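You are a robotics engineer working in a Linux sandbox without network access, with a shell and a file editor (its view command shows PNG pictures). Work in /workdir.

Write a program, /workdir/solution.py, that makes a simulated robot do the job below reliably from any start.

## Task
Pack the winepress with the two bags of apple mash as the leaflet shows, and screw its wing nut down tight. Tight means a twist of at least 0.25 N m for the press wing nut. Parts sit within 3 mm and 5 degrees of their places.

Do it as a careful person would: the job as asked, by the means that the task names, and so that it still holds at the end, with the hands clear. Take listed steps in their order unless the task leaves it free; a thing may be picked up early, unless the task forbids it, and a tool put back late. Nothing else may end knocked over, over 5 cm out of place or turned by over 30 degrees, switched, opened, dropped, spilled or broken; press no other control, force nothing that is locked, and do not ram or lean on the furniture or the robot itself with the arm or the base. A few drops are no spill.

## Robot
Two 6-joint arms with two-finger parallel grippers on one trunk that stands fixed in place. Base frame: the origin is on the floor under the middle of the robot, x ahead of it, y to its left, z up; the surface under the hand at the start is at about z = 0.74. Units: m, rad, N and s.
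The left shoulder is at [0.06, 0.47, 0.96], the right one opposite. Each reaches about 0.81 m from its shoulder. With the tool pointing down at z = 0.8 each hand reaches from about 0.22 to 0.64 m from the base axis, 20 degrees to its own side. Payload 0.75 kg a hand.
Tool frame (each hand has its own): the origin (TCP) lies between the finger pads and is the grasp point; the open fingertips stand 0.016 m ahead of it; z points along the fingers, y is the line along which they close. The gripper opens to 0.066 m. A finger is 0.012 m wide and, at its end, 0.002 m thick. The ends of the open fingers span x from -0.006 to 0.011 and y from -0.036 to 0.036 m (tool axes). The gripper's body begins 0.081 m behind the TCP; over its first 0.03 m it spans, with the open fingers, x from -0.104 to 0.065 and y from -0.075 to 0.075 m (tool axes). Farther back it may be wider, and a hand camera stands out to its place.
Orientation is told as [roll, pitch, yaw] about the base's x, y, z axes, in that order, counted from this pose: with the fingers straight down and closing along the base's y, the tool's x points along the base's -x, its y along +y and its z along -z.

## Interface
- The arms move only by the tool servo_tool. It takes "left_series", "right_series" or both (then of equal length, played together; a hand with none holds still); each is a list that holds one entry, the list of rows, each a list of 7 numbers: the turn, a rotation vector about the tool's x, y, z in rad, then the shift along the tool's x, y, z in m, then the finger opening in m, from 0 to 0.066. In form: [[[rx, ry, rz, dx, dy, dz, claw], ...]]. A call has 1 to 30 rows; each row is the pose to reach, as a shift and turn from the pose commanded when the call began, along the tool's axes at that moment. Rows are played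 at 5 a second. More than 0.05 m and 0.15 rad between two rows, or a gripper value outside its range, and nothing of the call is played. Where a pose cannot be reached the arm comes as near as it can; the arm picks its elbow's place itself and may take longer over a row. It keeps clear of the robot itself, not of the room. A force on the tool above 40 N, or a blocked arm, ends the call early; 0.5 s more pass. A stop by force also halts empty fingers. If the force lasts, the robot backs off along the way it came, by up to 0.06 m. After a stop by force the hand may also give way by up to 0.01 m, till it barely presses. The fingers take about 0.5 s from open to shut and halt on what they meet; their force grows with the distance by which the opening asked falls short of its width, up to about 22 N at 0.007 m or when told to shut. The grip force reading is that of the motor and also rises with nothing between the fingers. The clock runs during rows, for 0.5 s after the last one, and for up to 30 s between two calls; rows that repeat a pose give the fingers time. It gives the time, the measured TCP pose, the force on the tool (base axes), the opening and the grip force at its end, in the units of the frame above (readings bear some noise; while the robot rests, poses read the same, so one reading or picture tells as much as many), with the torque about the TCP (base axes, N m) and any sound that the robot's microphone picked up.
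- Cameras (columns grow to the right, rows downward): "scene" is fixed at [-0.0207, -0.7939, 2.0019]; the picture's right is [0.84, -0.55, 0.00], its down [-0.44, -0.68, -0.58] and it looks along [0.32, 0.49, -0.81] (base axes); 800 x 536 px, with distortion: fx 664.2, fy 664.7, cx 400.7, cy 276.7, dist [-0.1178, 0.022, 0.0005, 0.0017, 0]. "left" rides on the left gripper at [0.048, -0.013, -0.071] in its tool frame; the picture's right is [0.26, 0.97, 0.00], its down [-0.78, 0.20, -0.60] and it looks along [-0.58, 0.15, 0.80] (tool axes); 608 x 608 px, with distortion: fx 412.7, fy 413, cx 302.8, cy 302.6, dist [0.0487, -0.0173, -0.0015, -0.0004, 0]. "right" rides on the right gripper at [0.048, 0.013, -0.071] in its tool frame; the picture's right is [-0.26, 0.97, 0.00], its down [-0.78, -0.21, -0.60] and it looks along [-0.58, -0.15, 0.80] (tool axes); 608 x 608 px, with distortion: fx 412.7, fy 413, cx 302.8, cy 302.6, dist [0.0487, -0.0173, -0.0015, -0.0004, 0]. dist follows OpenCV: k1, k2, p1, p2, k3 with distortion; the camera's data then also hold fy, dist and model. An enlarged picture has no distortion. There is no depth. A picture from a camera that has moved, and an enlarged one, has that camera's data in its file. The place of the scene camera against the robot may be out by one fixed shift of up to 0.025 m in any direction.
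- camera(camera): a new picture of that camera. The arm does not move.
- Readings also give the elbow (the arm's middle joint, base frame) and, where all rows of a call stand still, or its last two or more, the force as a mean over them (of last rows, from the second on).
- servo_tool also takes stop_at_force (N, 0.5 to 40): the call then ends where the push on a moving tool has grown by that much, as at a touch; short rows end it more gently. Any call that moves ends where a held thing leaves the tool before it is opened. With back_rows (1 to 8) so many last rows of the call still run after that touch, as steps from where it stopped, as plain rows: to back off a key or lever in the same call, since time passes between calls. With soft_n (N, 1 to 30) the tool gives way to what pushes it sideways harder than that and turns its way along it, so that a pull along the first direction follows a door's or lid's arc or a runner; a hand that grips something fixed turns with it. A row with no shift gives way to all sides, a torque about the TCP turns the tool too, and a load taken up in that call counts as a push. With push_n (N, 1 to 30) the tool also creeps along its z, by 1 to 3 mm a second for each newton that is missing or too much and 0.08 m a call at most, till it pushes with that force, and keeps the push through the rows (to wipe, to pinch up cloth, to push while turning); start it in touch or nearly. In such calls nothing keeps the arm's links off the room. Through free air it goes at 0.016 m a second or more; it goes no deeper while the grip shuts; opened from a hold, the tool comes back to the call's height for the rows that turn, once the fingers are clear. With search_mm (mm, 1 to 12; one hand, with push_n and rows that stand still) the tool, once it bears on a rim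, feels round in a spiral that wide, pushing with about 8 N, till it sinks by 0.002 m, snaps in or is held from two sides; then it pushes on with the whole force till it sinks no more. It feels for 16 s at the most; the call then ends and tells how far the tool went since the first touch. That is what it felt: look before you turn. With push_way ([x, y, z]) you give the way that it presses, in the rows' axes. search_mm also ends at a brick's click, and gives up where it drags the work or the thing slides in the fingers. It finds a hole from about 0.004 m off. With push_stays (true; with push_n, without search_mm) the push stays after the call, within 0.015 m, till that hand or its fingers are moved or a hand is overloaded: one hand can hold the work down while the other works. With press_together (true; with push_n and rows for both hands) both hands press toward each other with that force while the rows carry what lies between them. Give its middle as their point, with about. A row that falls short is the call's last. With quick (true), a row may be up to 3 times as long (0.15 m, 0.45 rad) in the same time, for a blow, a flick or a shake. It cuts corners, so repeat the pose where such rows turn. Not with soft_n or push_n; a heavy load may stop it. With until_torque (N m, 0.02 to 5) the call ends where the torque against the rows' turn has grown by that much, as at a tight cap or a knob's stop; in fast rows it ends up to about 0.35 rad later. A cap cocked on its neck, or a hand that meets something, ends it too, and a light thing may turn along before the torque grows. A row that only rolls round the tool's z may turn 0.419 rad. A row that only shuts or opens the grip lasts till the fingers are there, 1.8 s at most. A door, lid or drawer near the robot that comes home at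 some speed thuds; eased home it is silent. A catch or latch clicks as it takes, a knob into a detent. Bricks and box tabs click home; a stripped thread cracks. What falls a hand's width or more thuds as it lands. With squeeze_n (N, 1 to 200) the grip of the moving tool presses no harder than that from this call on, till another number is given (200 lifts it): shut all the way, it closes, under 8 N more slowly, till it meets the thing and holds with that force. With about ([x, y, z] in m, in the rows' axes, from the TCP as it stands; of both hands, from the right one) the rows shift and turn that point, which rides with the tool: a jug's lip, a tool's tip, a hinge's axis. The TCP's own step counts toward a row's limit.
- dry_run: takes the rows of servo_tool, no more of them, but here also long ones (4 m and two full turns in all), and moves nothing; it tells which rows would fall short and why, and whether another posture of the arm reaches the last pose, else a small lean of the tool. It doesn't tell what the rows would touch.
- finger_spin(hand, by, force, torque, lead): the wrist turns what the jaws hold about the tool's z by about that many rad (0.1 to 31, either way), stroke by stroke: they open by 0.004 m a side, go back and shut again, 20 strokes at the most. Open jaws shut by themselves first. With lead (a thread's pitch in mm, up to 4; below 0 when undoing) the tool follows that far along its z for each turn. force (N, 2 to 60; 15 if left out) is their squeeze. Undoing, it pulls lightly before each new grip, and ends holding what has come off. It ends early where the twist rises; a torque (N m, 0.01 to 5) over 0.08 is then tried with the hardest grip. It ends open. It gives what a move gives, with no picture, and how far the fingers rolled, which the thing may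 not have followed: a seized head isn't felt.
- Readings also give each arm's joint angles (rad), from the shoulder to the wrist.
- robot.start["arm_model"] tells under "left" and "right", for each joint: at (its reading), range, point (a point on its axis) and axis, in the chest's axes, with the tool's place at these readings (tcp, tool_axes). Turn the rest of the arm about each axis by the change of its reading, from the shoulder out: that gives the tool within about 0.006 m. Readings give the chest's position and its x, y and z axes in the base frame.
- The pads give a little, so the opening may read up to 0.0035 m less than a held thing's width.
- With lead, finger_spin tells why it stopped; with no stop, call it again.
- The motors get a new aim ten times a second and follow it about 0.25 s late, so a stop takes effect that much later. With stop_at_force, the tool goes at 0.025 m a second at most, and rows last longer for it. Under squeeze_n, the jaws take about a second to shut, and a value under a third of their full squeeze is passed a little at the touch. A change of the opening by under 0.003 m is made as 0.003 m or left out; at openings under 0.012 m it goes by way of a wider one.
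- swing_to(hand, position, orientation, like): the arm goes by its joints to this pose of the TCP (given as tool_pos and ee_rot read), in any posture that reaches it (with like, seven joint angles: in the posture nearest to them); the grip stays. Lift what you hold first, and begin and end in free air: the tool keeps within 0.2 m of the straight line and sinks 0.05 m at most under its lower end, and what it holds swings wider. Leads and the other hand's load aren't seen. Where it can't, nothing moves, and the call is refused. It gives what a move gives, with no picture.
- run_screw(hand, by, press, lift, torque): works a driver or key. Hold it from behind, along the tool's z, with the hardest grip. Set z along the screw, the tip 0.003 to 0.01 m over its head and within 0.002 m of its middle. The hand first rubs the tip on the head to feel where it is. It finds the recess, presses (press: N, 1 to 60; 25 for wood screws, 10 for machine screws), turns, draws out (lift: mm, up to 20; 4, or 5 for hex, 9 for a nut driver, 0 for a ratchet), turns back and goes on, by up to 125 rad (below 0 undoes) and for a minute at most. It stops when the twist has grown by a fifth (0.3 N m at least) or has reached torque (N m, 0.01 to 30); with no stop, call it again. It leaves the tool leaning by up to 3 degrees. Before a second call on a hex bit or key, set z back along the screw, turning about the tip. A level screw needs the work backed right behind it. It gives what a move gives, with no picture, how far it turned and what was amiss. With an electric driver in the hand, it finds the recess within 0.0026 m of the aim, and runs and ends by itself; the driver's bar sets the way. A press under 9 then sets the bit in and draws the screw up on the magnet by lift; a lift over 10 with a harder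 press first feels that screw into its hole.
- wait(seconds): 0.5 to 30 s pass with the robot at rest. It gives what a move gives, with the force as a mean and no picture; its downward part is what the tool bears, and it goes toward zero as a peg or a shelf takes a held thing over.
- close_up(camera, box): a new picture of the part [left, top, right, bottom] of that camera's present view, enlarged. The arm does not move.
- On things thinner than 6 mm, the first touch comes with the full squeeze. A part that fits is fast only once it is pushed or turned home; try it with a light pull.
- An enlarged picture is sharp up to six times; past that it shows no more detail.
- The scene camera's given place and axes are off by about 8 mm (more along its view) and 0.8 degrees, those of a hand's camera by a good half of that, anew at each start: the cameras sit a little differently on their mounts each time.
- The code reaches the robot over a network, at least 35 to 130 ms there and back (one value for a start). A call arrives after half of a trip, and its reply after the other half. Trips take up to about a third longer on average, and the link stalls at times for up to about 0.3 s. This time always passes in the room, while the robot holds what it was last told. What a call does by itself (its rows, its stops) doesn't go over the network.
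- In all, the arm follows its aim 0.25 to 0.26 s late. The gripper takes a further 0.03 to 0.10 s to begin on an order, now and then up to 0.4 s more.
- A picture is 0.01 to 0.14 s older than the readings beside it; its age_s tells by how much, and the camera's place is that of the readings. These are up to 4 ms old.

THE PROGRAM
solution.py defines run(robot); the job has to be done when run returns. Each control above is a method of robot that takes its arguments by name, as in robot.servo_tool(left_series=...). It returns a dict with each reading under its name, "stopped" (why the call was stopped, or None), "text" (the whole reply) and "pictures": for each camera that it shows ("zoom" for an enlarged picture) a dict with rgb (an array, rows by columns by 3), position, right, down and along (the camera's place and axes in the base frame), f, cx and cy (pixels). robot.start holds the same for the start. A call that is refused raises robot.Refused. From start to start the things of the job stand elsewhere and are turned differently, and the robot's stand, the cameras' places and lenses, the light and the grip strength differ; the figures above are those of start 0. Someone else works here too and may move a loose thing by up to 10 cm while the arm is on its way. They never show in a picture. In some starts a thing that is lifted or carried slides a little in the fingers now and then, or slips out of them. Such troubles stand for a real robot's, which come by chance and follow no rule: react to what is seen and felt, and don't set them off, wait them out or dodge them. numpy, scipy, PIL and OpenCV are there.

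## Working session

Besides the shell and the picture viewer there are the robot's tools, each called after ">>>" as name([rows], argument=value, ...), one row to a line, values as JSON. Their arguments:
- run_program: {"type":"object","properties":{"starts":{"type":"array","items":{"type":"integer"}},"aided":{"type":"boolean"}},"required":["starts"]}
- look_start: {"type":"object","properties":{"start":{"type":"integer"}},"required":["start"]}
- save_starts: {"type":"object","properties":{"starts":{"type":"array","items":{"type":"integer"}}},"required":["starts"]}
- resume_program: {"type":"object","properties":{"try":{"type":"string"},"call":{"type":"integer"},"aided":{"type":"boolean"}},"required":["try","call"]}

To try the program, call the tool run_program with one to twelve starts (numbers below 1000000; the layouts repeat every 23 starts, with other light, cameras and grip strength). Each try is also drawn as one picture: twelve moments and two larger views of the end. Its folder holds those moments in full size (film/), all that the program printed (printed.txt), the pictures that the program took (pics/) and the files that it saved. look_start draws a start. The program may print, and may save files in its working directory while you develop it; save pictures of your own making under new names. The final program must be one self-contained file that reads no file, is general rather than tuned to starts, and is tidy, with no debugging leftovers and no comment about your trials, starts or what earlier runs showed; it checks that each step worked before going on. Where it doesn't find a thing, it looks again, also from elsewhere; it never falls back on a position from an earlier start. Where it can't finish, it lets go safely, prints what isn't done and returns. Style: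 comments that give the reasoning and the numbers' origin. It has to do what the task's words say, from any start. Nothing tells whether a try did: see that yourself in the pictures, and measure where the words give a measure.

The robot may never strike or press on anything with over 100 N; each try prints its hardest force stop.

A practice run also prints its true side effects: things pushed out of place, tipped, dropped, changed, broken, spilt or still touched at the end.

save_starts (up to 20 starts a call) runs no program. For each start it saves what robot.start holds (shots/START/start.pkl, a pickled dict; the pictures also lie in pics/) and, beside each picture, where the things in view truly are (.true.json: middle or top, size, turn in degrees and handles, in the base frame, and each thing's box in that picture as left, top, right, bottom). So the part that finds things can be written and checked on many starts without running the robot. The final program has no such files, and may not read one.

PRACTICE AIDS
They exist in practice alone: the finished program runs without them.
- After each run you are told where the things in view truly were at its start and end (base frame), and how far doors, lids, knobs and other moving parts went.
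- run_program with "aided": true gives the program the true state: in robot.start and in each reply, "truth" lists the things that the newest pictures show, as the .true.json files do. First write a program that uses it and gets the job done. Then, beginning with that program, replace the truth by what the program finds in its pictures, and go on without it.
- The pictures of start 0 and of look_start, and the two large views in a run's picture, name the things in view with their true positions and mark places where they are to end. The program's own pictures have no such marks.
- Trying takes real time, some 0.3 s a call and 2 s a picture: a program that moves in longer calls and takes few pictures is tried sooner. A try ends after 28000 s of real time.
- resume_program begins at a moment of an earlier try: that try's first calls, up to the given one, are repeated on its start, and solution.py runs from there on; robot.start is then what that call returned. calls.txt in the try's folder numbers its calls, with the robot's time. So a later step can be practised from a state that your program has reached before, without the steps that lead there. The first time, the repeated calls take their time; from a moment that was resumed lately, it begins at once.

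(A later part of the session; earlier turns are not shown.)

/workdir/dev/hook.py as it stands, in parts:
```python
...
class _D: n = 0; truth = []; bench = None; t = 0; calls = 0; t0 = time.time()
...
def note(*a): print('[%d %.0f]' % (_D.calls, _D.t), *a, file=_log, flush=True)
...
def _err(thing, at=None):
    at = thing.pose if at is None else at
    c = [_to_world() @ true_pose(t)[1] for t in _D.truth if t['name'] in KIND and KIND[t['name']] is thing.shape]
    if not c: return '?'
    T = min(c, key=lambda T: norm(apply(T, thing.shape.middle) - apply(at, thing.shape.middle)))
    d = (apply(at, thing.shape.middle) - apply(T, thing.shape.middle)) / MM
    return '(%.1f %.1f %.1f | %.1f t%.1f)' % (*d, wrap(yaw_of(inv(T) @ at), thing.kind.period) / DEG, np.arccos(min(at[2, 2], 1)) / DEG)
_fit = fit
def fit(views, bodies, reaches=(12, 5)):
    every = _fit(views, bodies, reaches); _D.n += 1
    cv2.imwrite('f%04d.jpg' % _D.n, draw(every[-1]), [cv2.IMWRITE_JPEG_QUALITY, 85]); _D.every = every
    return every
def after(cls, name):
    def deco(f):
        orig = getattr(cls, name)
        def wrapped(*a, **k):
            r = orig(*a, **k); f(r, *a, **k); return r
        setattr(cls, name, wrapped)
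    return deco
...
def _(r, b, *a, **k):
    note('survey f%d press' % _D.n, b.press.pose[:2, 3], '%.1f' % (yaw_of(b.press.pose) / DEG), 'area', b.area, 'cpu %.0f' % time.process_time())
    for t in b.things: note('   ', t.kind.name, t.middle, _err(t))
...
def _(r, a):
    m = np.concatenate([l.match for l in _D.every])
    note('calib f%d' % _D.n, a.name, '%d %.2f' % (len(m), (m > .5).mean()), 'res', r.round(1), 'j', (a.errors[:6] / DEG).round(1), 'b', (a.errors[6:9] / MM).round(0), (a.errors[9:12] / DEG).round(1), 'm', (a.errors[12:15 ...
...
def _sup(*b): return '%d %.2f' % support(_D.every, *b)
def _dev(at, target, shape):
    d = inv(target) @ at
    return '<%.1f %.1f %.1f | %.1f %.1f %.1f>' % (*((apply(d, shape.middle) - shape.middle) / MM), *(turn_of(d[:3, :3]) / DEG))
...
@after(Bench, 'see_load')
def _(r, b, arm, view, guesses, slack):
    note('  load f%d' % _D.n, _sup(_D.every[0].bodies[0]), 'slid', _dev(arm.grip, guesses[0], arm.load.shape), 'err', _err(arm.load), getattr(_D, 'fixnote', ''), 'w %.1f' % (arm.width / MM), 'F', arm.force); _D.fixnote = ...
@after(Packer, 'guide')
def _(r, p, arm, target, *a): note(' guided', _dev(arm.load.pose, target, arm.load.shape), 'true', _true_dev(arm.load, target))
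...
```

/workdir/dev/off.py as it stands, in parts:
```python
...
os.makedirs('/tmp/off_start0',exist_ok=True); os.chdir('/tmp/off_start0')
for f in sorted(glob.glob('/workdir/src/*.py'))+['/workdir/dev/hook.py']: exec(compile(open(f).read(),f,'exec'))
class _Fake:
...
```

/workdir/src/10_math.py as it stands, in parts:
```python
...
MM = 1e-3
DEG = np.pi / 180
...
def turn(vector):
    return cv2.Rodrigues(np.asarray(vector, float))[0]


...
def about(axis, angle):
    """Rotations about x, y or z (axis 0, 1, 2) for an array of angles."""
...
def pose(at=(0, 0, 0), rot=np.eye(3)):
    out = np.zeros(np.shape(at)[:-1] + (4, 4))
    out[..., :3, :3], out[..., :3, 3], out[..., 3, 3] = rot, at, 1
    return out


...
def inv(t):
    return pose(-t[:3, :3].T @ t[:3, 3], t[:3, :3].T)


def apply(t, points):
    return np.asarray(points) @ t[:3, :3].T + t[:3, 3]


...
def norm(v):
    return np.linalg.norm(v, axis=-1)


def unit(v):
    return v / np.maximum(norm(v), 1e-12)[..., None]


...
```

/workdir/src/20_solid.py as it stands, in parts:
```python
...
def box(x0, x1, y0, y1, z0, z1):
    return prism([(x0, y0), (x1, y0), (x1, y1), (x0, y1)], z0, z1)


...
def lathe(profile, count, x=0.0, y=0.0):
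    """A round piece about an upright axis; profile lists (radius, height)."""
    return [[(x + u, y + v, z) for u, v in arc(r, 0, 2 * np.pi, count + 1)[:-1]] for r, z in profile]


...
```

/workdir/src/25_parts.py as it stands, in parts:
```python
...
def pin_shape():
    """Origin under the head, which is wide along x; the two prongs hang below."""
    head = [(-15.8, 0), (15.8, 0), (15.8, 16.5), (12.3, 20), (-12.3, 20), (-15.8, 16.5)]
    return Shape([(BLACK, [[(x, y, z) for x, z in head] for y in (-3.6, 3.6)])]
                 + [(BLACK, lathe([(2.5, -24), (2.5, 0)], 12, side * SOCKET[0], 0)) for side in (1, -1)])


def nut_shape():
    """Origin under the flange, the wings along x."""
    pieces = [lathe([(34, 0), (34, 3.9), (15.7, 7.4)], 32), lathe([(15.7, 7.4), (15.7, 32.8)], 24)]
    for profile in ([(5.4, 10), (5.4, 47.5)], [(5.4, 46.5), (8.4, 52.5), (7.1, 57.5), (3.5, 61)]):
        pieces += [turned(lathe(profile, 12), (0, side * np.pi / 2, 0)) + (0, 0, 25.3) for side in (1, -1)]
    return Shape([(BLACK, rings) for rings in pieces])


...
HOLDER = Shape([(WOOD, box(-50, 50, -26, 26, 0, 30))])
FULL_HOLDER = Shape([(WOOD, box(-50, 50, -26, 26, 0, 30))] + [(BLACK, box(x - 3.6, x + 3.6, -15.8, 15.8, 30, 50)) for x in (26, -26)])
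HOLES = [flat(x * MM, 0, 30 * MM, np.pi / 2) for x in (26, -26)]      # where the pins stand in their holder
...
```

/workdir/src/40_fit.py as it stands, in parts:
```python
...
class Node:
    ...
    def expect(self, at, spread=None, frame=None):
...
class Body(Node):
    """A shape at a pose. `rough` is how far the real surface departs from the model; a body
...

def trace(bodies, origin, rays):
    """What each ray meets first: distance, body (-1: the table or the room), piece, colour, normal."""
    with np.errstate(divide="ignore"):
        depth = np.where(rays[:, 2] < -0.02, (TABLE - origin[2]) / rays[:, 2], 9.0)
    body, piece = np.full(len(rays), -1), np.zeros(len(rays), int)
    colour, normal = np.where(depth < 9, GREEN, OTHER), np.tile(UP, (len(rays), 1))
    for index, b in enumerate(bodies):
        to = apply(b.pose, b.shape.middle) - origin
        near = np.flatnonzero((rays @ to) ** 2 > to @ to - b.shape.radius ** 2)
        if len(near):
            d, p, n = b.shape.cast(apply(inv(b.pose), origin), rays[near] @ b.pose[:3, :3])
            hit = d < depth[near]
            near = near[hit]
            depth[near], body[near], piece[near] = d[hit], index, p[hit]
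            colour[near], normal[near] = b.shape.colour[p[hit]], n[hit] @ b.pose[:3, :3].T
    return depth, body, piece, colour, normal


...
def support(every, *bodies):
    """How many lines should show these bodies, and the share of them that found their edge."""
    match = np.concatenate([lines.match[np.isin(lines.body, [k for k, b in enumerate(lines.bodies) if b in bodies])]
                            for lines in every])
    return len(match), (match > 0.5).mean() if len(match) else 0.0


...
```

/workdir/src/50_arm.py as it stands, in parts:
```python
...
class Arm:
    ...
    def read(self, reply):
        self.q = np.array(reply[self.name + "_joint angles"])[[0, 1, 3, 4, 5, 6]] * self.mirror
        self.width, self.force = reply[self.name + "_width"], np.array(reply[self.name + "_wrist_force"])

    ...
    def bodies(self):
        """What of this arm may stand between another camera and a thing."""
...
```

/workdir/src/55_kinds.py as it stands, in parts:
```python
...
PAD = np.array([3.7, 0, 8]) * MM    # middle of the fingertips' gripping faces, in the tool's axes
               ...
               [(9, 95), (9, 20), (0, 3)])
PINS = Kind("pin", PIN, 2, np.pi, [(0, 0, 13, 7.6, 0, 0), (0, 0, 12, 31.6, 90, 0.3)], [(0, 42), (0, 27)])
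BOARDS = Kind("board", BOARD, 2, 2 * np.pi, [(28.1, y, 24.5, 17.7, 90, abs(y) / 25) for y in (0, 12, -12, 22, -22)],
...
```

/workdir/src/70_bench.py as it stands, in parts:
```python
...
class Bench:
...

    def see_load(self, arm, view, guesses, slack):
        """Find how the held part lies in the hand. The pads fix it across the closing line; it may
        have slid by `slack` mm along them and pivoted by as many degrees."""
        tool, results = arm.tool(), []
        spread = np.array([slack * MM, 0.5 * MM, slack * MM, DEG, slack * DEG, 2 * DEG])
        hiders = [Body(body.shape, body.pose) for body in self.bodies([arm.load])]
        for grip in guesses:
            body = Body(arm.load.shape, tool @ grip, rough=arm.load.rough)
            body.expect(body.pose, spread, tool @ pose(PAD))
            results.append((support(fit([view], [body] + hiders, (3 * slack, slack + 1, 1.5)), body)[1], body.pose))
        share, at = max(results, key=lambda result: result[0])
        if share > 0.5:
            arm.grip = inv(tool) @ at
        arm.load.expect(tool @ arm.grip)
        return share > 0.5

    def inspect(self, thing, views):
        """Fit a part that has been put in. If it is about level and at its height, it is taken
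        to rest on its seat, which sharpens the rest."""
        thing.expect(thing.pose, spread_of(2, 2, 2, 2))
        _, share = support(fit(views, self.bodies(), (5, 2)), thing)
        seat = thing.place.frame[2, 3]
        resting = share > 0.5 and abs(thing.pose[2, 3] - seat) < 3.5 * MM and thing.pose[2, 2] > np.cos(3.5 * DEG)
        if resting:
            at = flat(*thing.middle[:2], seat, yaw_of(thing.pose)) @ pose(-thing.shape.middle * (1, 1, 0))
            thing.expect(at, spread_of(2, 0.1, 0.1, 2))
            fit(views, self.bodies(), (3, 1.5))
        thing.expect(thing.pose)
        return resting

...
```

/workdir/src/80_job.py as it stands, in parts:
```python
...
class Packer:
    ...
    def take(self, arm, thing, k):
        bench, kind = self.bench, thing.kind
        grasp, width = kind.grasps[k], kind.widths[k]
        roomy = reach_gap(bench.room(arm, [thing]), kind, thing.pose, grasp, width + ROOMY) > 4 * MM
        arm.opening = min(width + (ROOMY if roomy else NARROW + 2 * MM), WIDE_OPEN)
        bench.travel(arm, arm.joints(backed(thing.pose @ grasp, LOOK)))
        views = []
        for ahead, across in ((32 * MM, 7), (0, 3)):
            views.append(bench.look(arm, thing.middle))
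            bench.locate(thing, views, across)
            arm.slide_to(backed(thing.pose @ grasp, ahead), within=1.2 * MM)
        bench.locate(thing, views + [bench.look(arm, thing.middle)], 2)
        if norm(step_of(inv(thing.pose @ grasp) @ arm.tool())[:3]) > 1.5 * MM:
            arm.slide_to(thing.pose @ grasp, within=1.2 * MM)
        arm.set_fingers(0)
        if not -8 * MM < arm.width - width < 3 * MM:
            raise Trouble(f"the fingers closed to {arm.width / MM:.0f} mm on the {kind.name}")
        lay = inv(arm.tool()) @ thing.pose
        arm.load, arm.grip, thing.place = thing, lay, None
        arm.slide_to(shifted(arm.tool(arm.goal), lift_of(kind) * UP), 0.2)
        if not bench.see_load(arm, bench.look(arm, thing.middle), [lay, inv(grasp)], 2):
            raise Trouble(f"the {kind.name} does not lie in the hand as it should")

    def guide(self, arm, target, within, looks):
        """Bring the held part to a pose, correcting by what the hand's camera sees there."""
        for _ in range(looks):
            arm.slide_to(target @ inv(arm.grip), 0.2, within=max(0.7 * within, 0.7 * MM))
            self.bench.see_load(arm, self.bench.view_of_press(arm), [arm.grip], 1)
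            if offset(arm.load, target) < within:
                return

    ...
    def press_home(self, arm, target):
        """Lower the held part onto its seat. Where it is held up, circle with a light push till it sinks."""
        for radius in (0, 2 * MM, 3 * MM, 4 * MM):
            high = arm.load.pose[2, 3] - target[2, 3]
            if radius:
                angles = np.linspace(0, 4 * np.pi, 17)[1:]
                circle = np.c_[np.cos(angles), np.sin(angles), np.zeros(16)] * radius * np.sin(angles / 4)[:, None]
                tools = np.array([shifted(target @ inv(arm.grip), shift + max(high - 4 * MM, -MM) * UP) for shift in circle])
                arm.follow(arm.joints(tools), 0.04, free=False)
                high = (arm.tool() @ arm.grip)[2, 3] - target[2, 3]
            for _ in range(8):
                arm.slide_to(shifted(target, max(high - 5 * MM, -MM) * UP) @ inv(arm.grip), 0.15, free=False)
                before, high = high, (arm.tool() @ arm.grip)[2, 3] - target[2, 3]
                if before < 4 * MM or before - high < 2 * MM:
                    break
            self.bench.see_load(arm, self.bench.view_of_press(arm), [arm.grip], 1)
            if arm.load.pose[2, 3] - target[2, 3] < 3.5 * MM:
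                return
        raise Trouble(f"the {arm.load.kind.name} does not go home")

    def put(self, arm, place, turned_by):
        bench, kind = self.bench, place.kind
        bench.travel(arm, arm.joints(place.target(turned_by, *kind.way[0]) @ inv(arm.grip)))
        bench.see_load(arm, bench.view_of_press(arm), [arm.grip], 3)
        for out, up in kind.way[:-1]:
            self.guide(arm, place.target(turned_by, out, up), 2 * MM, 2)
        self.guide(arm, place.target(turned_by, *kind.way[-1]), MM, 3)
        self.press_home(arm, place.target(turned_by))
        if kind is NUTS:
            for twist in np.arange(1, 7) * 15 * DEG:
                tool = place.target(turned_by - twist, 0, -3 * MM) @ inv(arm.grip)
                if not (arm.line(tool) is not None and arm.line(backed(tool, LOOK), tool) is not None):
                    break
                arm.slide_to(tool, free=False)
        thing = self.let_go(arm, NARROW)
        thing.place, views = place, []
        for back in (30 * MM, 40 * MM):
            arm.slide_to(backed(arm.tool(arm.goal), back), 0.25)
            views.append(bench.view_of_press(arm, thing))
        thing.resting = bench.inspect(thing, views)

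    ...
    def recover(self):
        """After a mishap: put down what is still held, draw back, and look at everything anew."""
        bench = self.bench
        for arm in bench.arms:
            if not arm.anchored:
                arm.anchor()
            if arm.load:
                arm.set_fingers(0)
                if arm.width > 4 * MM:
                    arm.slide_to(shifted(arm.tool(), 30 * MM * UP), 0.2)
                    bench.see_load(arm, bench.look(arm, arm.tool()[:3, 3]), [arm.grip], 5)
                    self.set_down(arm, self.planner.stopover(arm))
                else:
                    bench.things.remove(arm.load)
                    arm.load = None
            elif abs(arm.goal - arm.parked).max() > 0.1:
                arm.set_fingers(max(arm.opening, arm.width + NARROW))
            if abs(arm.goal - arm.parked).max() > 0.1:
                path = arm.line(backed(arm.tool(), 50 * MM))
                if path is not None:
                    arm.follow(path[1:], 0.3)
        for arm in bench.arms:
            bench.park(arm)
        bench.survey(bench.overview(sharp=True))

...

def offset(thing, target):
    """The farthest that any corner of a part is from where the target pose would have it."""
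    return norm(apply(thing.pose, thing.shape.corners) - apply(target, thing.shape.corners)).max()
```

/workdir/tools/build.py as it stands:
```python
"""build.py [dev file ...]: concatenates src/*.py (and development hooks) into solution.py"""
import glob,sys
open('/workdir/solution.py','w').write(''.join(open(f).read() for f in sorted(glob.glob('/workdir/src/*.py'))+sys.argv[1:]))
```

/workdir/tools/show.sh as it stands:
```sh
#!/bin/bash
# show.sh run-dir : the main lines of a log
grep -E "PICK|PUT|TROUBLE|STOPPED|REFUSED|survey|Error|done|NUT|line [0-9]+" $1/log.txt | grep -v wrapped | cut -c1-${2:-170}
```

View /tmp/m.png

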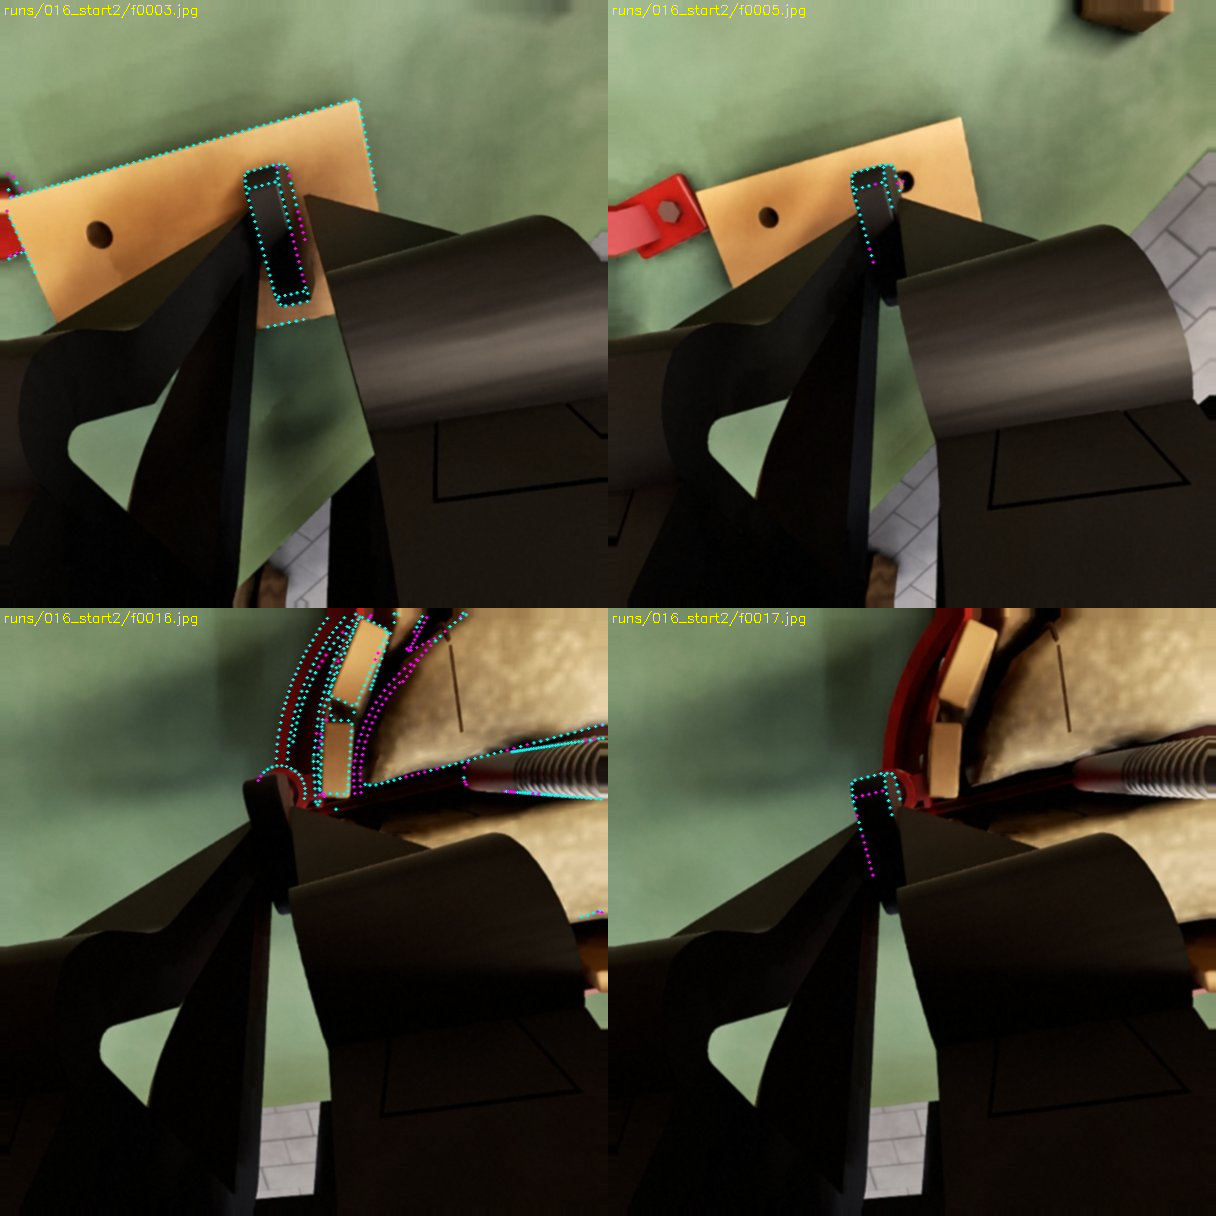

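```bash
cd /workdir && python3 - <<'EOF'
import sys; sys.path.insert(0,'/workdir/tools'); from ed import *
sub('25','head = [(-15.8, 0), (15.8, 0), (15.8, 16.5), (12.3, 20), (-12.3, 20), (-15.8, 16.5)]','head = [(-16, 0), (16, 0), (16, 16.5), (12.5, 20), (-12.5, 20), (-16, 16.5)]')
sub('25','for y in (-3.6, 3.6)]','for y in (-4, 4)]')
sub('25','box(x - 3.6, x + 3.6, -15.8, 15.8, 30, 50)','box(x - 4, x + 4, -16, 16, 30, 50)')
sub('25','lathe([(34, 0), (34, 3.9), (15.7, 7.4)], 32)','lathe([(32.6, 0), (32.6, 3.9), (15.7, 7.4)], 32)')
sub('55','[(0, 0, 13, 7.6, 0, 0), (0, 0, 12, 31.6, 90, 0.3)]','[(0, 0, 13, 8, 0, 0), (0, 0, 12, 32, 90, 0.3)]')
cut('70','    def see_load(','    def inspect(','''    def see_load(self, arm, view):
        """Find how the held part lies in the hand. The pads fix it across the closing line, but it
        may slide along them and pivot. One picture tells its distance poorly, so it is expected
        where it was gripped, until it has plainly moved from there."""
        tool, load = arm.tool(), arm.load
        hiders = [Body(body.shape, body.pose) for body in self.bodies([load])]

        def tried(start, slack, reaches):
            body = Body(load.shape, tool @ arm.gripped, rough=load.rough)
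            body.expect(body.pose, np.array([slack * MM, 0.5 * MM, slack * MM, DEG, 1.5 * slack * DEG, 2 * DEG]), tool @ pose(PAD))
            body.pose = tool @ start
            count, share = support(fit([view], [body] + hiders, reaches), body)
            return share * min(count / 20, 1), inv(tool) @ body.pose

        share, grip = tried(arm.grip, 1.5, (4, 1.5))
        if share < arm.grip_seen - 0.1 or offset(load.shape, grip, arm.gripped) > 3 * MM:
            pivots = [pose(PAD) @ pose(rot=about(1, angle * DEG)) @ pose(-PAD) @ arm.grip for angle in (0, 10, -10)]
            other = max((tried(start, 5, (10, 5, 1.5)) for start in pivots), key=lambda result: result[0])
            if other[0] > max(share - 0.03, 0.5):
                share, grip = other
                arm.gripped = grip
        if share > 0.5:
            arm.grip, arm.grip_seen = grip, share
        load.expect(tool @ arm.grip)
        return share > 0.5

''')
s=open('src/80_job.py').read()
s=s.replace(', [arm.grip], 1)',')').replace(', [arm.grip], 3)',')').replace(', [arm.grip], 5)',')').replace(', [lay, inv(grasp)], 2)',')')
s=s.replace('''        lay = inv(arm.tool()) @ thing.pose
        arm.load, arm.grip, thing.place = thing, lay, None
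''','''        arm.load, thing.place = thing, None
        arm.grip = arm.gripped = squared_up(inv(arm.tool()) @ thing.pose, grasp)
        arm.grip_seen = 0.85
''').replace('offset(arm.load, target)','offset(arm.load.shape, arm.load.pose, target)').replace('< 3.5 * MM:\n                return','< 4.5 * MM:\n                return')
s=s[:s.index('def offset(')]+'''def squared_up(lay, grasp):
    """How a part that lay so between the open fingers lies once they have shut on the site of this
    grasp: centred between the pads and turned flat against them."""
    site, across = apply(lay @ grasp, PAD), (lay @ grasp)[:3, :3] @ np.linalg.solve(grasp[:3, :3], unit(grasp[:3, 1] * (1, 1, 0)))
    return pose(site * (1, 0, 1), turn(np.cross(across, (0, 1, 0)))) @ pose(-site) @ lay
'''
open('src/80_job.py','w').write(s)
sub('40','def trace(','''def offset(shape, a, b):
    """The farthest that any corner of a shape at one pose is from where another would have it."""
    return norm(apply(a, shape.corners) - apply(b, shape.corners)).max()


def trace(''')
sub('dev/hook.py','''def _(r, b, arm, view, guesses, slack):
    note('  load f%d' % _D.n, _sup(_D.every[0].bodies[0]), 'slid', _dev(arm.grip, guesses[0], arm.load.shape)''','''def _(r, b, arm, view):
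    note('  load f%d' % _D.n, '%s %.2f' % (r, arm.grip_seen), 'slid', _dev(arm.grip, _D.lay, arm.load.shape)''')
sub('dev/hook.py',"@after(Packer, 'guide')","""_squared = squared_up
def squared_up(*a): _D.lay = _squared(*a); return _D.lay
@after(Packer, 'guide')""")
sub('dev/hook.py',"""    d = (apply(at, thing.shape.middle) - apply(T, thing.shape.middle)) / MM
""","""    d = (apply(at, thing.shape.middle) - apply(T, thing.shape.middle)) @ T[:3, :3] / MM
""")
EOF
python3 tools/build.py dev/hook.py dev/exp_run.py
```

```text
(no output)
```

>>> resume_program(try="015_start2", call=327, aided=true)

```text
start 2: the program ran to its end; ended at 1168 s after 556 calls; force stops 1, the hardest at 48 N; side effects: none; picture: runs/017_start2/film.png
truly, at the start (base frame, m): apple mash bag middle [0.369, 0.16, 0.774], turned 29.0 degrees; basket half middle [0.498, 0.112, 0.785], turned -101.0 degrees; locking pin middle [0.343, -0.222, 0.768], turned -129.0 degrees; press board middle [0.326, 0.361, 0.755], turned 140.0 degrees; press block middle [0.509, -0.498, 0.751], turned 20.0 degrees; press block middle [0.444, -0.412, 0.751], turned -107.0 degrees; apple mash bag middle [0.296, -0.098, 0.774], turned 75.0 degrees; basket half middle [0.585, -0.157, 0.785], turned 86.0 degrees; locking pin middle [0.31, -0.262, 0.768], turned -129.0 degrees; press board middle [0.538, 0.361, 0.755], turned 130.0 degrees; press block middle [0.309, -0.393, 0.751], turned -65.0 degrees; press block middle [0.621, -0.412, 0.751], turned 55.0 degrees; press wing nut middle [0.573, -0.297, 0.757], turned -176.0 degrees; pin holder middle [0.327, -0.242, 0.755], turned -129.0 degrees
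truly, at the end (base frame, m): apple mash bag middle [0.421, -0.102, 0.838], turned 90.0 degrees; basket half middle [0.486, -0.1, 0.841], turned -90.0 degrees; locking pin middle [0.45, -0.175, 0.884], turned -90.0 degrees; press board middle [0.478, -0.101, 0.887], turned -90.0 degrees; press block middle [0.422, -0.1, 0.935], turned -91.0 degrees; press block middle [0.451, -0.072, 0.913], turned 1.0 degrees; basket half middle [0.416, -0.1, 0.841], turned 90.0 degrees; locking pin middle [0.451, -0.025, 0.884], turned -91.0 degrees; press board middle [0.423, -0.099, 0.887], turned 90.0 degrees; press block middle [0.449, -0.128, 0.913], turned -180.0 degrees; press block middle [0.478, -0.1, 0.935], turned 89.0 degrees; press wing nut middle [0.45, -0.1, 0.963], turned -130.0 degrees; pin holder middle [0.327, -0.242, 0.755], turned -129.0 degrees; leaflet middle [0.802, -0.028, 0.873], turned -96.0 degrees
Trying again: the block is not where it was.
```

```bash
cd /workdir && tools/show.sh runs/017_start2 150 | grep -v NUT; grep -A1 NUT runs/017_start2/log.txt | cut -c1-130 | awk 'NR<8 || NR%7==0' | head -50;  tail -22 runs/017_start2/log.txt | cut -c1-150
```

```text
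[327 0] PICK pin right [ 0.31 -0.25  0.77] site [ 0.  0. 13.] lean 20 
[389 513] PUT f30 pin True 103 0.95 <-1.8 -0.9 -0.0 | 0.0 0.0 -0.1> TRUE <-1.0 -0.5 -0.0 | -0.0> real 34 cpu 3
[389 513] PICK board left [0.55 0.37 0.75] site [ 28. -12.  24.] lean 44 
[437 574] PUT f49 board False 313 0.92 <-1.4 -1.0 3.7 | 2.6 -3.4 -0.1> TRUE <-1.5 -1.0 0.0 | 0.0> real 64 cpu 6
[437 574] PICK board left [0.34 0.37 0.75] site [28.  0. 24.] lean 0 
[460 610] PICK board right [0.41 0.09 0.75] site [ 28. -12.  24.] lean 28 
[515 686] PUT f82 board True 334 0.92 <-0.2 -0.8 0.0 | 0.0 -0.0 -0.2> TRUE <-0.5 -1.0 -0.0 | 0.0> real 122 cpu 12
[515 686] PICK block right [ 0.45 -0.4   0.75] site [14.  0. 14.] lean 20 
[557 739] PUT f105 block True 170 0.98 <-0.9 -0.2 0.0 | -0.0 0.0 1.1> TRUE <-0.0 -0.0 0.0 | 1.0> real 150 cpu 16
[557 739] PICK block right [ 0.62 -0.4   0.75] site [-14.   0.  14.] lean 20 
[562 756] TROUBLE f106 the block is not where it was
[571 767] survey f117 press [ 0.46 -0.09] -0.5 area [ 0.23  0.97 -0.76  0.59] cpu 18
[571 767] PICK block right [ 0.31 -0.38  0.75] site [-14.   0.  14.] lean 20 
[614 827] PUT f140 block True 178 0.98 <-0.1 -0.1 0.0 | 0.0 -0.0 0.8> TRUE <-1.0 0.0 0.0 | 1.0> real 202 cpu 22
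[614 827] PICK block right [ 0.51 -0.48  0.75] site [22.  0. 14.] lean 10 
[657 880] PUT f163 block True 167 0.96 <-0.2 -0.1 -0.0 | 0.0 0.0 -0.7> TRUE <-0.0 0.0 0.0 | -1.0> real 235 cpu 25
[657 880] PICK block right [ 0.55 -0.37  0.75] site [-14.   0.  14.] lean 20 
[701 928] PUT f183 block True 173 0.97 <0.8 0.1 -0.0 | -0.0 0.0 -0.4> TRUE <0.0 -0.0 0.0 | 0.0> real 265 cpu 28
[701 928] PICK wing nut right [ 0.58 -0.29  0.76] site [ 0.  0. 22.] lean 20 
[753 996] PUT f212 wing nut True 470 0.83 <0.7 1.6 0.3 | 0.0 0.1 -88.3> TRUE <0.0 -0.0 0.0 | -88.0> real 307 cpu 30
[883 1168] STOPPED servo_tool stopped in row 6 (right hand): the force on the tool passed its limit at 48 N (the readings are from after the stop); th
[883 1168] TROUBLE f300 the right arm was stopped: stopped in row 6 (right hand): the force on the tool passed its limit at 48 N (the readings are fro
  File "solution.py", line 1860, in run
  File "solution.py", line 1846, in nut_test
  File "solution.py", line 1546, in push
  File "solution.py", line 859, in follow
[883 1168] done real 415 cpu 41
[753 996] NUT crank right [ 0.25  0.23 -0.94] [-0.68 -0.64 -0.34] [([0.45, -0.1, 0.974], 0.957, 152.0, 0)]
[759 1009] NUT 0 angle -89 lag -0.4 twist 0.19 [4.5 3.8 1.5] 
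[760 1009]    f216 True 254 0.85 z 218.2 yaw -6 [([0.45, -0.1, 0.973], 0.956, 85.0, 0)]
[761 1012] NUT 1 angle -149 lag 3.0 twist -0.01 [3.1 2.1 0.7] 
[762 1012]    f218 True 33 0.88 z 215.7 yaw 3 [([0.45, -0.1, 0.973], 0.956, 35.0, 0)]
[763 1015] NUT 2 angle -209 lag 2.1 twist 0.16 [-2.8 -2.7 -0.5] 
[764 1015]    f220 True 70 0.70 z 214.3 yaw 4 [([0.45, -0.1, 0.973], 0.956, -33.0, 0)]
[771 1026] NUT 6 angle -449 lag -0.5 twist 0.19 [4.4 4.1 1.3] 
[778 1035]    f234 True 153 0.86 z 217.0 yaw 1 [([0.45, -0.1, 0.97], 0.953, -97.0, 0)]
[785 1046] NUT 13 angle -869 lag 5.3 twist 0.02 [3.7 1.8 0.1] 
[792 1055]    f248 True 119 0.95 z 213.9 yaw 3 [([0.45, -0.1, 0.968], 0.951, -145.0, 0)]
[799 1067] NUT 20 angle -1289 lag 1.8 twist 0.12 [-1.3 -2.5 -0.7] 
[806 1074] NUT 25 angle -1329 lag 0.9 twist 0.16 [-2.5 -3.8 -0.2] 
[813 1084] NUT 31 angle -1429 lag 7.2 twist 0.14 [2.4 3.9 0.4] 
[820 1093]    f268 True 61 0.95 z 207.4 yaw 4 [([0.45, -0.1, 0.965], 0.948, 16.0, 0)]
[827 1102] NUT 40 angle -1657 lag 0.9 twist 0.13 [-1.6 -2.6 -1.2] 
[834 1110] NUT 46 angle -1705 lag 0.5 twist 0.18 [-3.8 -4.5  0.1] 
[841 1119]    f278 True 203 0.90 z 211.1 yaw -4 [([0.45, -0.1, 0.964], 0.947, 135.0, 0)]
[848 1128] NUT 55 angle -1933 lag 3.4 twist 0.04 [3.5 2.4 0.7] 
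[855 1136] NUT 61 angle -1981 lag 4.7 twist 0.12 [-0.4 -2.8 -0.1] 
[862 1145] NUT 67 angle -2029 lag 1.8 twist 0.20 [-2.8 -4.1 -0.6] 
[869 1155] NUT 73 angle -2129 lag 17.5 twist 0.11 [-9.1 -2.4 -0.1] 
[876 1161]    f294 True 129 0.88 z 209.1 yaw 42 [([0.45, -0.1, 0.963], 0.946, -129.0, 0)]
[878 1163]    f296 True 142 0.83 z 209.1 yaw 41 [([0.45, -0.1, 0.963], 0.946, -129.0, 0)]
[879 1164] NUT 79 angle -2177 lag 24.6 twist 0.54 [ 0.1 13.3 -0.1] 
[880 1164]    f298 True 168 0.80 z 209.1 yaw 31 [([0.45, -0.1, 0.963], 0.946, -130.0, 0)]
[881 1166] NUT 80 angle -2185 lag 20.4 twist 0.52 [ 0.  13.7  1.2] 
[882 1166]    f300 True 190 0.82 z 209.9 yaw 35 [([0.45, -0.1, 0.963], 0.946, -130.0, 0)]
[883 1168] STOPPED servo_tool stopped in row 6 (right hand): the force on the tool passed its limit at 48 N (the readings are from after the stop); th
[883 1168] TROUBLE f300 the right arm was stopped: stopped in row 6 (right hand): the force on the tool passed its limit at 48 N (the readings are fro
[883 1168] Traceback (most recent call last):
  File "solution.py", line 1860, in run
    nut_test(P)
    ~~~~~~~~^^^
  File "solution.py", line 1846, in nut_test
    lag, twist = c.push((60 if far else 8) * DEG, .15)
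                 ~~~~~~^^^^^^^^^^^^^^^^^^^^^^^^^^^^^^^
  File "solution.py", line 1546, in push
    arm.follow(arm.joints(self.tools(angles)), pace, free=False)
    ~~~~~~~~~~^^^^^^^^^^^^^^^^^^^^^^^^^^^^^^^^^^^^^^^^^^^^^^^^^^
  File "solution.py", line 859, in follow
    raise Trouble(f"the {self.name} arm was stopped: {stopped}")
<run_path>.Trouble: the right arm was stopped: stopped in row 6 (right hand): the force on the tool passed its limit at 48 N (the readings are from af

[883 1168] done real 415 cpu 41
```

View /workdir/runs/017_start2/film.png

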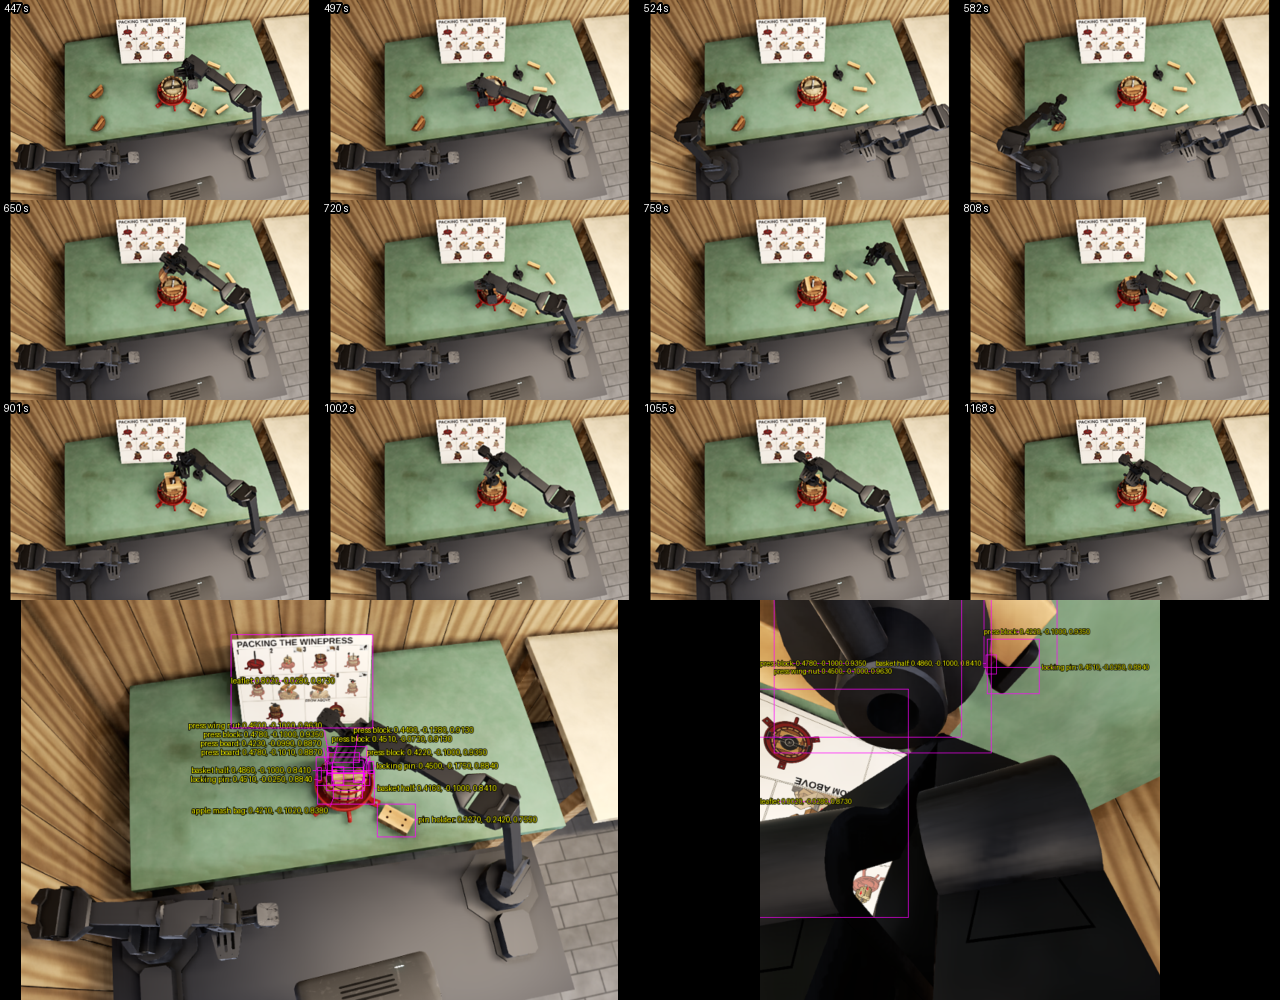

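```bash
cd /workdir && grep -A1 "NUT 7[0-9]\|NUT 8" runs/017_start2/log.txt | cut -c1-130; cat runs/017_start2/printed.txt; tail -3 runs/017_start2/calls.txt | cut -c1-400; grep -n "PUT f49" -B14 runs/017_start2/log.txt | cut -c1-200;  sed -n 1,40p runs/017_start2/log.txt | cut -c1-200
```

```text
[775 1032] NUT 8 angle -569 lag 1.1 twist 0.13 [-2.2 -2.3 -0.6] 
[776 1032]    f232 True 76 0.76 z 212.5 yaw 2 [([0.45, -0.1, 0.971], 0.954, -35.0, 0)]
--
[865 1149] NUT 70 angle -2053 lag 2.0 twist 0.14 [-2.7 -2.5 -0.9] 
[866 1151] NUT 71 angle -2061 lag 0.4 twist 0.14 [-2.8 -3.1 -0.2] 
[867 1152] NUT 72 angle -2069 lag 0.9 twist 0.17 [-4.  -3.5 -1.1] 
[868 1152]    f288 True 147 0.90 z 209.6 yaw 3 [([0.45, -0.1, 0.963], 0.946, -96.0, 0)]
[869 1155] NUT 73 angle -2129 lag 17.5 twist 0.11 [-9.1 -2.4 -0.1] 
[870 1155]    f290 True 116 0.97 z 208.8 yaw 22 [([0.45, -0.1, 0.963], 0.946, -127.0, 0)]
[871 1157] NUT 74 angle -2137 lag 22.5 twist 0.27 [1.6 7.7 0.1] 
[872 1158] NUT 75 angle -2145 lag 25.9 twist 0.29 [ 0.4  7.2 -0.5] 
[873 1159] NUT 76 angle -2153 lag 27.9 twist 0.47 [ 1.6 11.6  1.4] 
[874 1159]    f292 True 127 0.98 z 208.5 yaw 45 [([0.45, -0.1, 0.963], 0.946, -128.0, 0)]
[875 1161] NUT 77 angle -2161 lag 28.9 twist 0.47 [ 1.5 11.1  0.5] 
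[876 1161]    f294 True 129 0.88 z 209.1 yaw 42 [([0.45, -0.1, 0.963], 0.946, -129.0, 0)]
[877 1163] NUT 78 angle -2169 lag 27.4 twist 0.53 [ 1.6 12.5  0.5] 
[878 1163]    f296 True 142 0.83 z 209.1 yaw 41 [([0.45, -0.1, 0.963], 0.946, -129.0, 0)]
[879 1164] NUT 79 angle -2177 lag 24.6 twist 0.54 [ 0.1 13.3 -0.1] 
[880 1164]    f298 True 168 0.80 z 209.1 yaw 31 [([0.45, -0.1, 0.963], 0.946, -130.0, 0)]
[881 1166] NUT 80 angle -2185 lag 20.4 twist 0.52 [ 0.  13.7  1.2] 
[882 1166]    f300 True 190 0.82 z 209.9 yaw 35 [([0.45, -0.1, 0.963], 0.946, -130.0, 0)]
Trying again: the block is not where it was.
881 1166.0 s servo_tool
882 1166.1 s camera
883 1168.1 s servo_tool
18-[389 513] PICK board left [0.55 0.37 0.75] site [ 28. -12.  24.] lean 44 
19-[394 527]   locate f31 board 183 0.87 err (0.0 0.0 0.5 | -0.1 t0.2)
20-[398 531]   locate f32 board 367 0.92 err (0.1 0.1 -0.3 | -0.0 t0.4)
21-[403 536]   locate f33 board 573 0.93 err (0.1 -0.1 -0.5 | 0.1 t0.3)
22-[406 539]   load f34 True 0.86 slid <0.1 0.1 -0.4 | 0.5 -0.2 0.6> err (0.4 -0.4 -0.8 | 0.8 t1.0) f28 478 0.76 fix [ 0.7  1.  -1.1] 0.24 w 17.2 F [ 2.8 -0.4 -2.7]
23-[410 550]   load f36 True 0.90 slid <-0.2 -0.1 0.0 | 0.4 -0.3 0.2> err (-0.7 -0.5 0.5 | 0.6 t0.3) f35 241 0.83 fix [ 0.4 -0.7 -0.3] 0.30 w 17.2 F [-3.4  3.8 -0.7]
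24-[414 553]   load f38 True 0.86 slid <-0.1 -0.0 -0.0 | 0.5 -0.3 0.3> err (-0.8 -1.0 0.1 | 0.4 t0.4) f37 206 0.82 fix [ 0.6 -0.5 -0.3] 0.25 w 17.2 F [-2.1  2.6 -0.6]
25-[414 553]  guided <-1.3 0.0 0.1 | 0.3 0.2 0.4> true <-0.5 1.0 -0.0 | 0.0>tilt1
26-[420 558]   load f40 True 0.88 slid <-0.1 -0.1 0.1 | 0.2 -0.2 0.3> err (-0.3 -0.2 0.5 | 0.2 t0.5) f39 239 0.91 fix [ 0.1 -1.4 -1.4] 0.33 w 17.2 F [ 1.8 -2.2 -1.7]
27-[424 562]   load f42 True 0.88 slid <-0.1 -0.1 -0.0 | 0.4 -0.2 0.3> err (-0.3 -0.5 -0.4 | -0.1 t0.3) f41 265 0.86 fix [ 0.2 -1.  -1.1] 0.33 w 17.2 F [ 3.4 -5.  -1.2]
28-[424 562]  guided <0.2 -0.5 -0.4 | 0.3 0.1 -0.1> true <0.5 -0.0 -0.0 | 0.0>
29-[430 567]   load f44 True 0.87 slid <-0.0 0.1 0.1 | 0.7 -0.5 0.4> err (0.2 0.6 0.8 | 0.3 t0.6) f43 303 0.83 fix [ 0.6 -1.1  0.2] 0.15 w 17.2 F [ 2.7 -3.8 -1.6]
30-[430 567]  guided <-0.3 0.6 -0.2 | 0.4 -0.5 0.3> true <-0.5 -0.0 -1.0 | 0.0>
31-[432 569]   load f46 True 0.84 slid <-0.1 0.0 0.0 | 0.5 -0.2 0.3> err (-0.3 0.4 0.7 | -0.2 t0.8) f45 319 0.85 fix [ 0.5 -0.8 -1. ] 0.26 w 17.2 F [-1.6  1.9  1.9]
32:[437 574] PUT f49 board False 313 0.92 <-1.4 -1.0 3.7 | 2.6 -3.4 -0.1> TRUE <-1.5 -1.0 0.0 | 0.0> real 64 cpu 6
[327 0] PICK pin right [ 0.31 -0.25  0.77] site [ 0.  0. 13.] lean 20 
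[329 450]   locate f1 pin 43 0.98 err (-0.5 -0.5 -1.3 | -0.3 t0.6)
[335 456]   locate f2 pin 94 0.96 err (-0.6 -0.5 -1.7 | -0.3 t0.5)
[338 459]   locate f3 pin 175 0.89 err (-0.7 -0.2 0.1 | 1.8 t0.7)
[344 466]   load f4 True 0.88 slid <0.0 -0.2 0.0 | 0.1 -0.4 0.6> err (0.0 0.4 -0.1 | 1.1 t0.9)  w 7.0 F [ 0.8  0.  -2.3]
[347 472]   load f9 True 0.74 slid <0.5 -0.2 0.6 | 0.0 -1.9 0.6> err (-0.3 0.9 -1.0 | 0.9 t1.7) f5 477 0.73 fix [ 0.1  0.7 -2.6] 0.45 w 7.0 F [-3.  -4.3 -1.6]
[350 474]   load f11 True 0.78 slid <0.4 -0.3 0.5 | -0.2 -1.9 0.5> err (-0.0 1.5 -2.3 | 0.1 t0.5) f10 419 0.76 fix [ 0.4  1.  -1.4] 0.28 w 7.0 F [ 1.9  3.6 -0.4]
[356 480]   load f13 True 0.79 slid <0.5 -0.3 0.5 | -0.2 -2.0 0.6> err (-0.0 0.7 -1.4 | 1.1 t0.6) f12 436 0.78 fix [ 0.7  1.2 -1.7] 0.32 w 7.0 F [-2.6 -4.5 -0.8]
[356 480]  guided <1.0 0.8 -1.4 | 0.4 -0.4 0.1> true <1.0 1.5 -0.0 | -1.0>tilt2
[362 485]   load f15 True 0.76 slid <0.5 -0.3 0.5 | -0.2 -2.0 0.6> err (-0.4 0.8 -2.2 | 0.2 t0.2) f14 390 0.74 fix [ 0.6  0.5 -1.8] 0.32 w 7.0 F [-3.1 -4.2 -1.1]
[368 490]   load f17 True 0.83 slid <0.5 -0.3 0.5 | -0.2 -1.8 0.6> err (0.4 1.3 -2.3 | 1.0 t0.0) f16 379 0.74 fix [ 0.4  1.1 -1.6] 0.33 w 7.0 F [-0.2 -0.8 -2.2]
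[374 495]   load f22 True 0.81 slid <0.2 -0.3 0.2 | -0.2 -1.1 0.5> err (0.4 1.6 -1.4 | -0.1 t0.7) f18 407 0.73 fix [-0.1  1.3 -1.2] 0.38 w 7.0 F [ 1.4  1.9 -0.2]
[374 495]  guided <-1.4 -1.1 -1.4 | -0.3 0.7 -0.1> true <-1.0 0.5 -0.0 | -0.0>tilt2
[378 500]   load f24 True 0.82 slid <0.3 -0.2 0.1 | 0.1 -1.4 0.6> err (-0.2 1.0 -1.5 | 0.1 t0.0) f23 415 0.74 fix [ 0.1  0.9 -2. ] 0.54 w 7.0 F [0.1 0.4 2.1]
[384 507]   load f26 True 0.79 slid <0.3 -0.2 0.1 | 0.0 -1.3 0.5> err (1.0 1.4 -0.9 | 0.0 t0.3) f25 420 0.75 fix [ 1.1  1.3 -1. ] 0.75 w 7.0 F [0.4 0.8 1.1]
[389 513] PUT f30 pin True 103 0.95 <-1.8 -0.9 -0.0 | 0.0 0.0 -0.1> TRUE <-1.0 -0.5 -0.0 | -0.0> real 34 cpu 3
[389 513] checkpoint 389
[389 513] PICK board left [0.55 0.37 0.75] site [ 28. -12.  24.] lean 44 
[394 527]   locate f31 board 183 0.87 err (0.0 0.0 0.5 | -0.1 t0.2)
[398 531]   locate f32 board 367 0.92 err (0.1 0.1 -0.3 | -0.0 t0.4)
[403 536]   locate f33 board 573 0.93 err (0.1 -0.1 -0.5 | 0.1 t0.3)
[406 539]   load f34 True 0.86 slid <0.1 0.1 -0.4 | 0.5 -0.2 0.6> err (0.4 -0.4 -0.8 | 0.8 t1.0) f28 478 0.76 fix [ 0.7  1.  -1.1] 0.24 w 17.2 F [ 2.8 -0.4 -2.7]
[410 550]   load f36 True 0.90 slid <-0.2 -0.1 0.0 | 0.4 -0.3 0.2> err (-0.7 -0.5 0.5 | 0.6 t0.3) f35 241 0.83 fix [ 0.4 -0.7 -0.3] 0.30 w 17.2 F [-3.4  3.8 -0.7]
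[414 553]   load f38 True 0.86 slid <-0.1 -0.0 -0.0 | 0.5 -0.3 0.3> err (-0.8 -1.0 0.1 | 0.4 t0.4) f37 206 0.82 fix [ 0.6 -0.5 -0.3] 0.25 w 17.2 F [-2.1  2.6 -0.6]
[414 553]  guided <-1.3 0.0 0.1 | 0.3 0.2 0.4> true <-0.5 1.0 -0.0 | 0.0>tilt1
[420 558]   load f40 True 0.88 slid <-0.1 -0.1 0.1 | 0.2 -0.2 0.3> err (-0.3 -0.2 0.5 | 0.2 t0.5) f39 239 0.91 fix [ 0.1 -1.4 -1.4] 0.33 w 17.2 F [ 1.8 -2.2 -1.7]
[424 562]   load f42 True 0.88 slid <-0.1 -0.1 -0.0 | 0.4 -0.2 0.3> err (-0.3 -0.5 -0.4 | -0.1 t0.3) f41 265 0.86 fix [ 0.2 -1.  -1.1] 0.33 w 17.2 F [ 3.4 -5.  -1.2]
[424 562]  guided <0.2 -0.5 -0.4 | 0.3 0.1 -0.1> true <0.5 -0.0 -0.0 | 0.0>
[430 567]   load f44 True 0.87 slid <-0.0 0.1 0.1 | 0.7 -0.5 0.4> err (0.2 0.6 0.8 | 0.3 t0.6) f43 303 0.83 fix [ 0.6 -1.1  0.2] 0.15 w 17.2 F [ 2.7 -3.8 -1.6]
[430 567]  guided <-0.3 0.6 -0.2 | 0.4 -0.5 0.3> true <-0.5 -0.0 -1.0 | 0.0>
[432 569]   load f46 True 0.84 slid <-0.1 0.0 0.0 | 0.5 -0.2 0.3> err (-0.3 0.4 0.7 | -0.2 t0.8) f45 319 0.85 fix [ 0.5 -0.8 -1. ] 0.26 w 17.2 F [-1.6  1.9  1.9]
[437 574] PUT f49 board False 313 0.92 <-1.4 -1.0 3.7 | 2.6 -3.4 -0.1> TRUE <-1.5 -1.0 0.0 | 0.0> real 64 cpu 6
[437 574] checkpoint 437
[437 574] PICK board left [0.34 0.37 0.75] site [28.  0. 24.] lean 0 
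[440 582]   locate f50 board 169 0.98 err (0.5 0.1 1.1 | -0.2 t0.1)
[444 586]   locate f51 board 353 0.94 err (0.6 -0.2 0.6 | -0.2 t0.3)
[449 591]   locate f52 board 570 0.94 err (0.7 -0.1 0.2 | -0.1 t0.3)
[452 594]   load f53 True 0.93 slid <0.2 0.2 0.3 | -0.3 -0.0 0.0> err (-0.2 -0.5 0.5 | 0.1 t0.4) f48 545 0.84 fix [ 0.1 -0.2 -0. ] 0.33 w 17.2 F [ 0.5  0.2 -2.9]
[455 604]   load f54 True 0.95 slid <0.2 0.1 0.3 | -0.2 0.1 0.0> err (0.6 -0.2 1.6 | -0.3 t0.2)  w 17.2 F [ 0.1 -0.7  0.4]
[460 610]   locate f55 board 169 0.98 err (0.6 -1.6 -0.1 | -0.1 t0.1)
```

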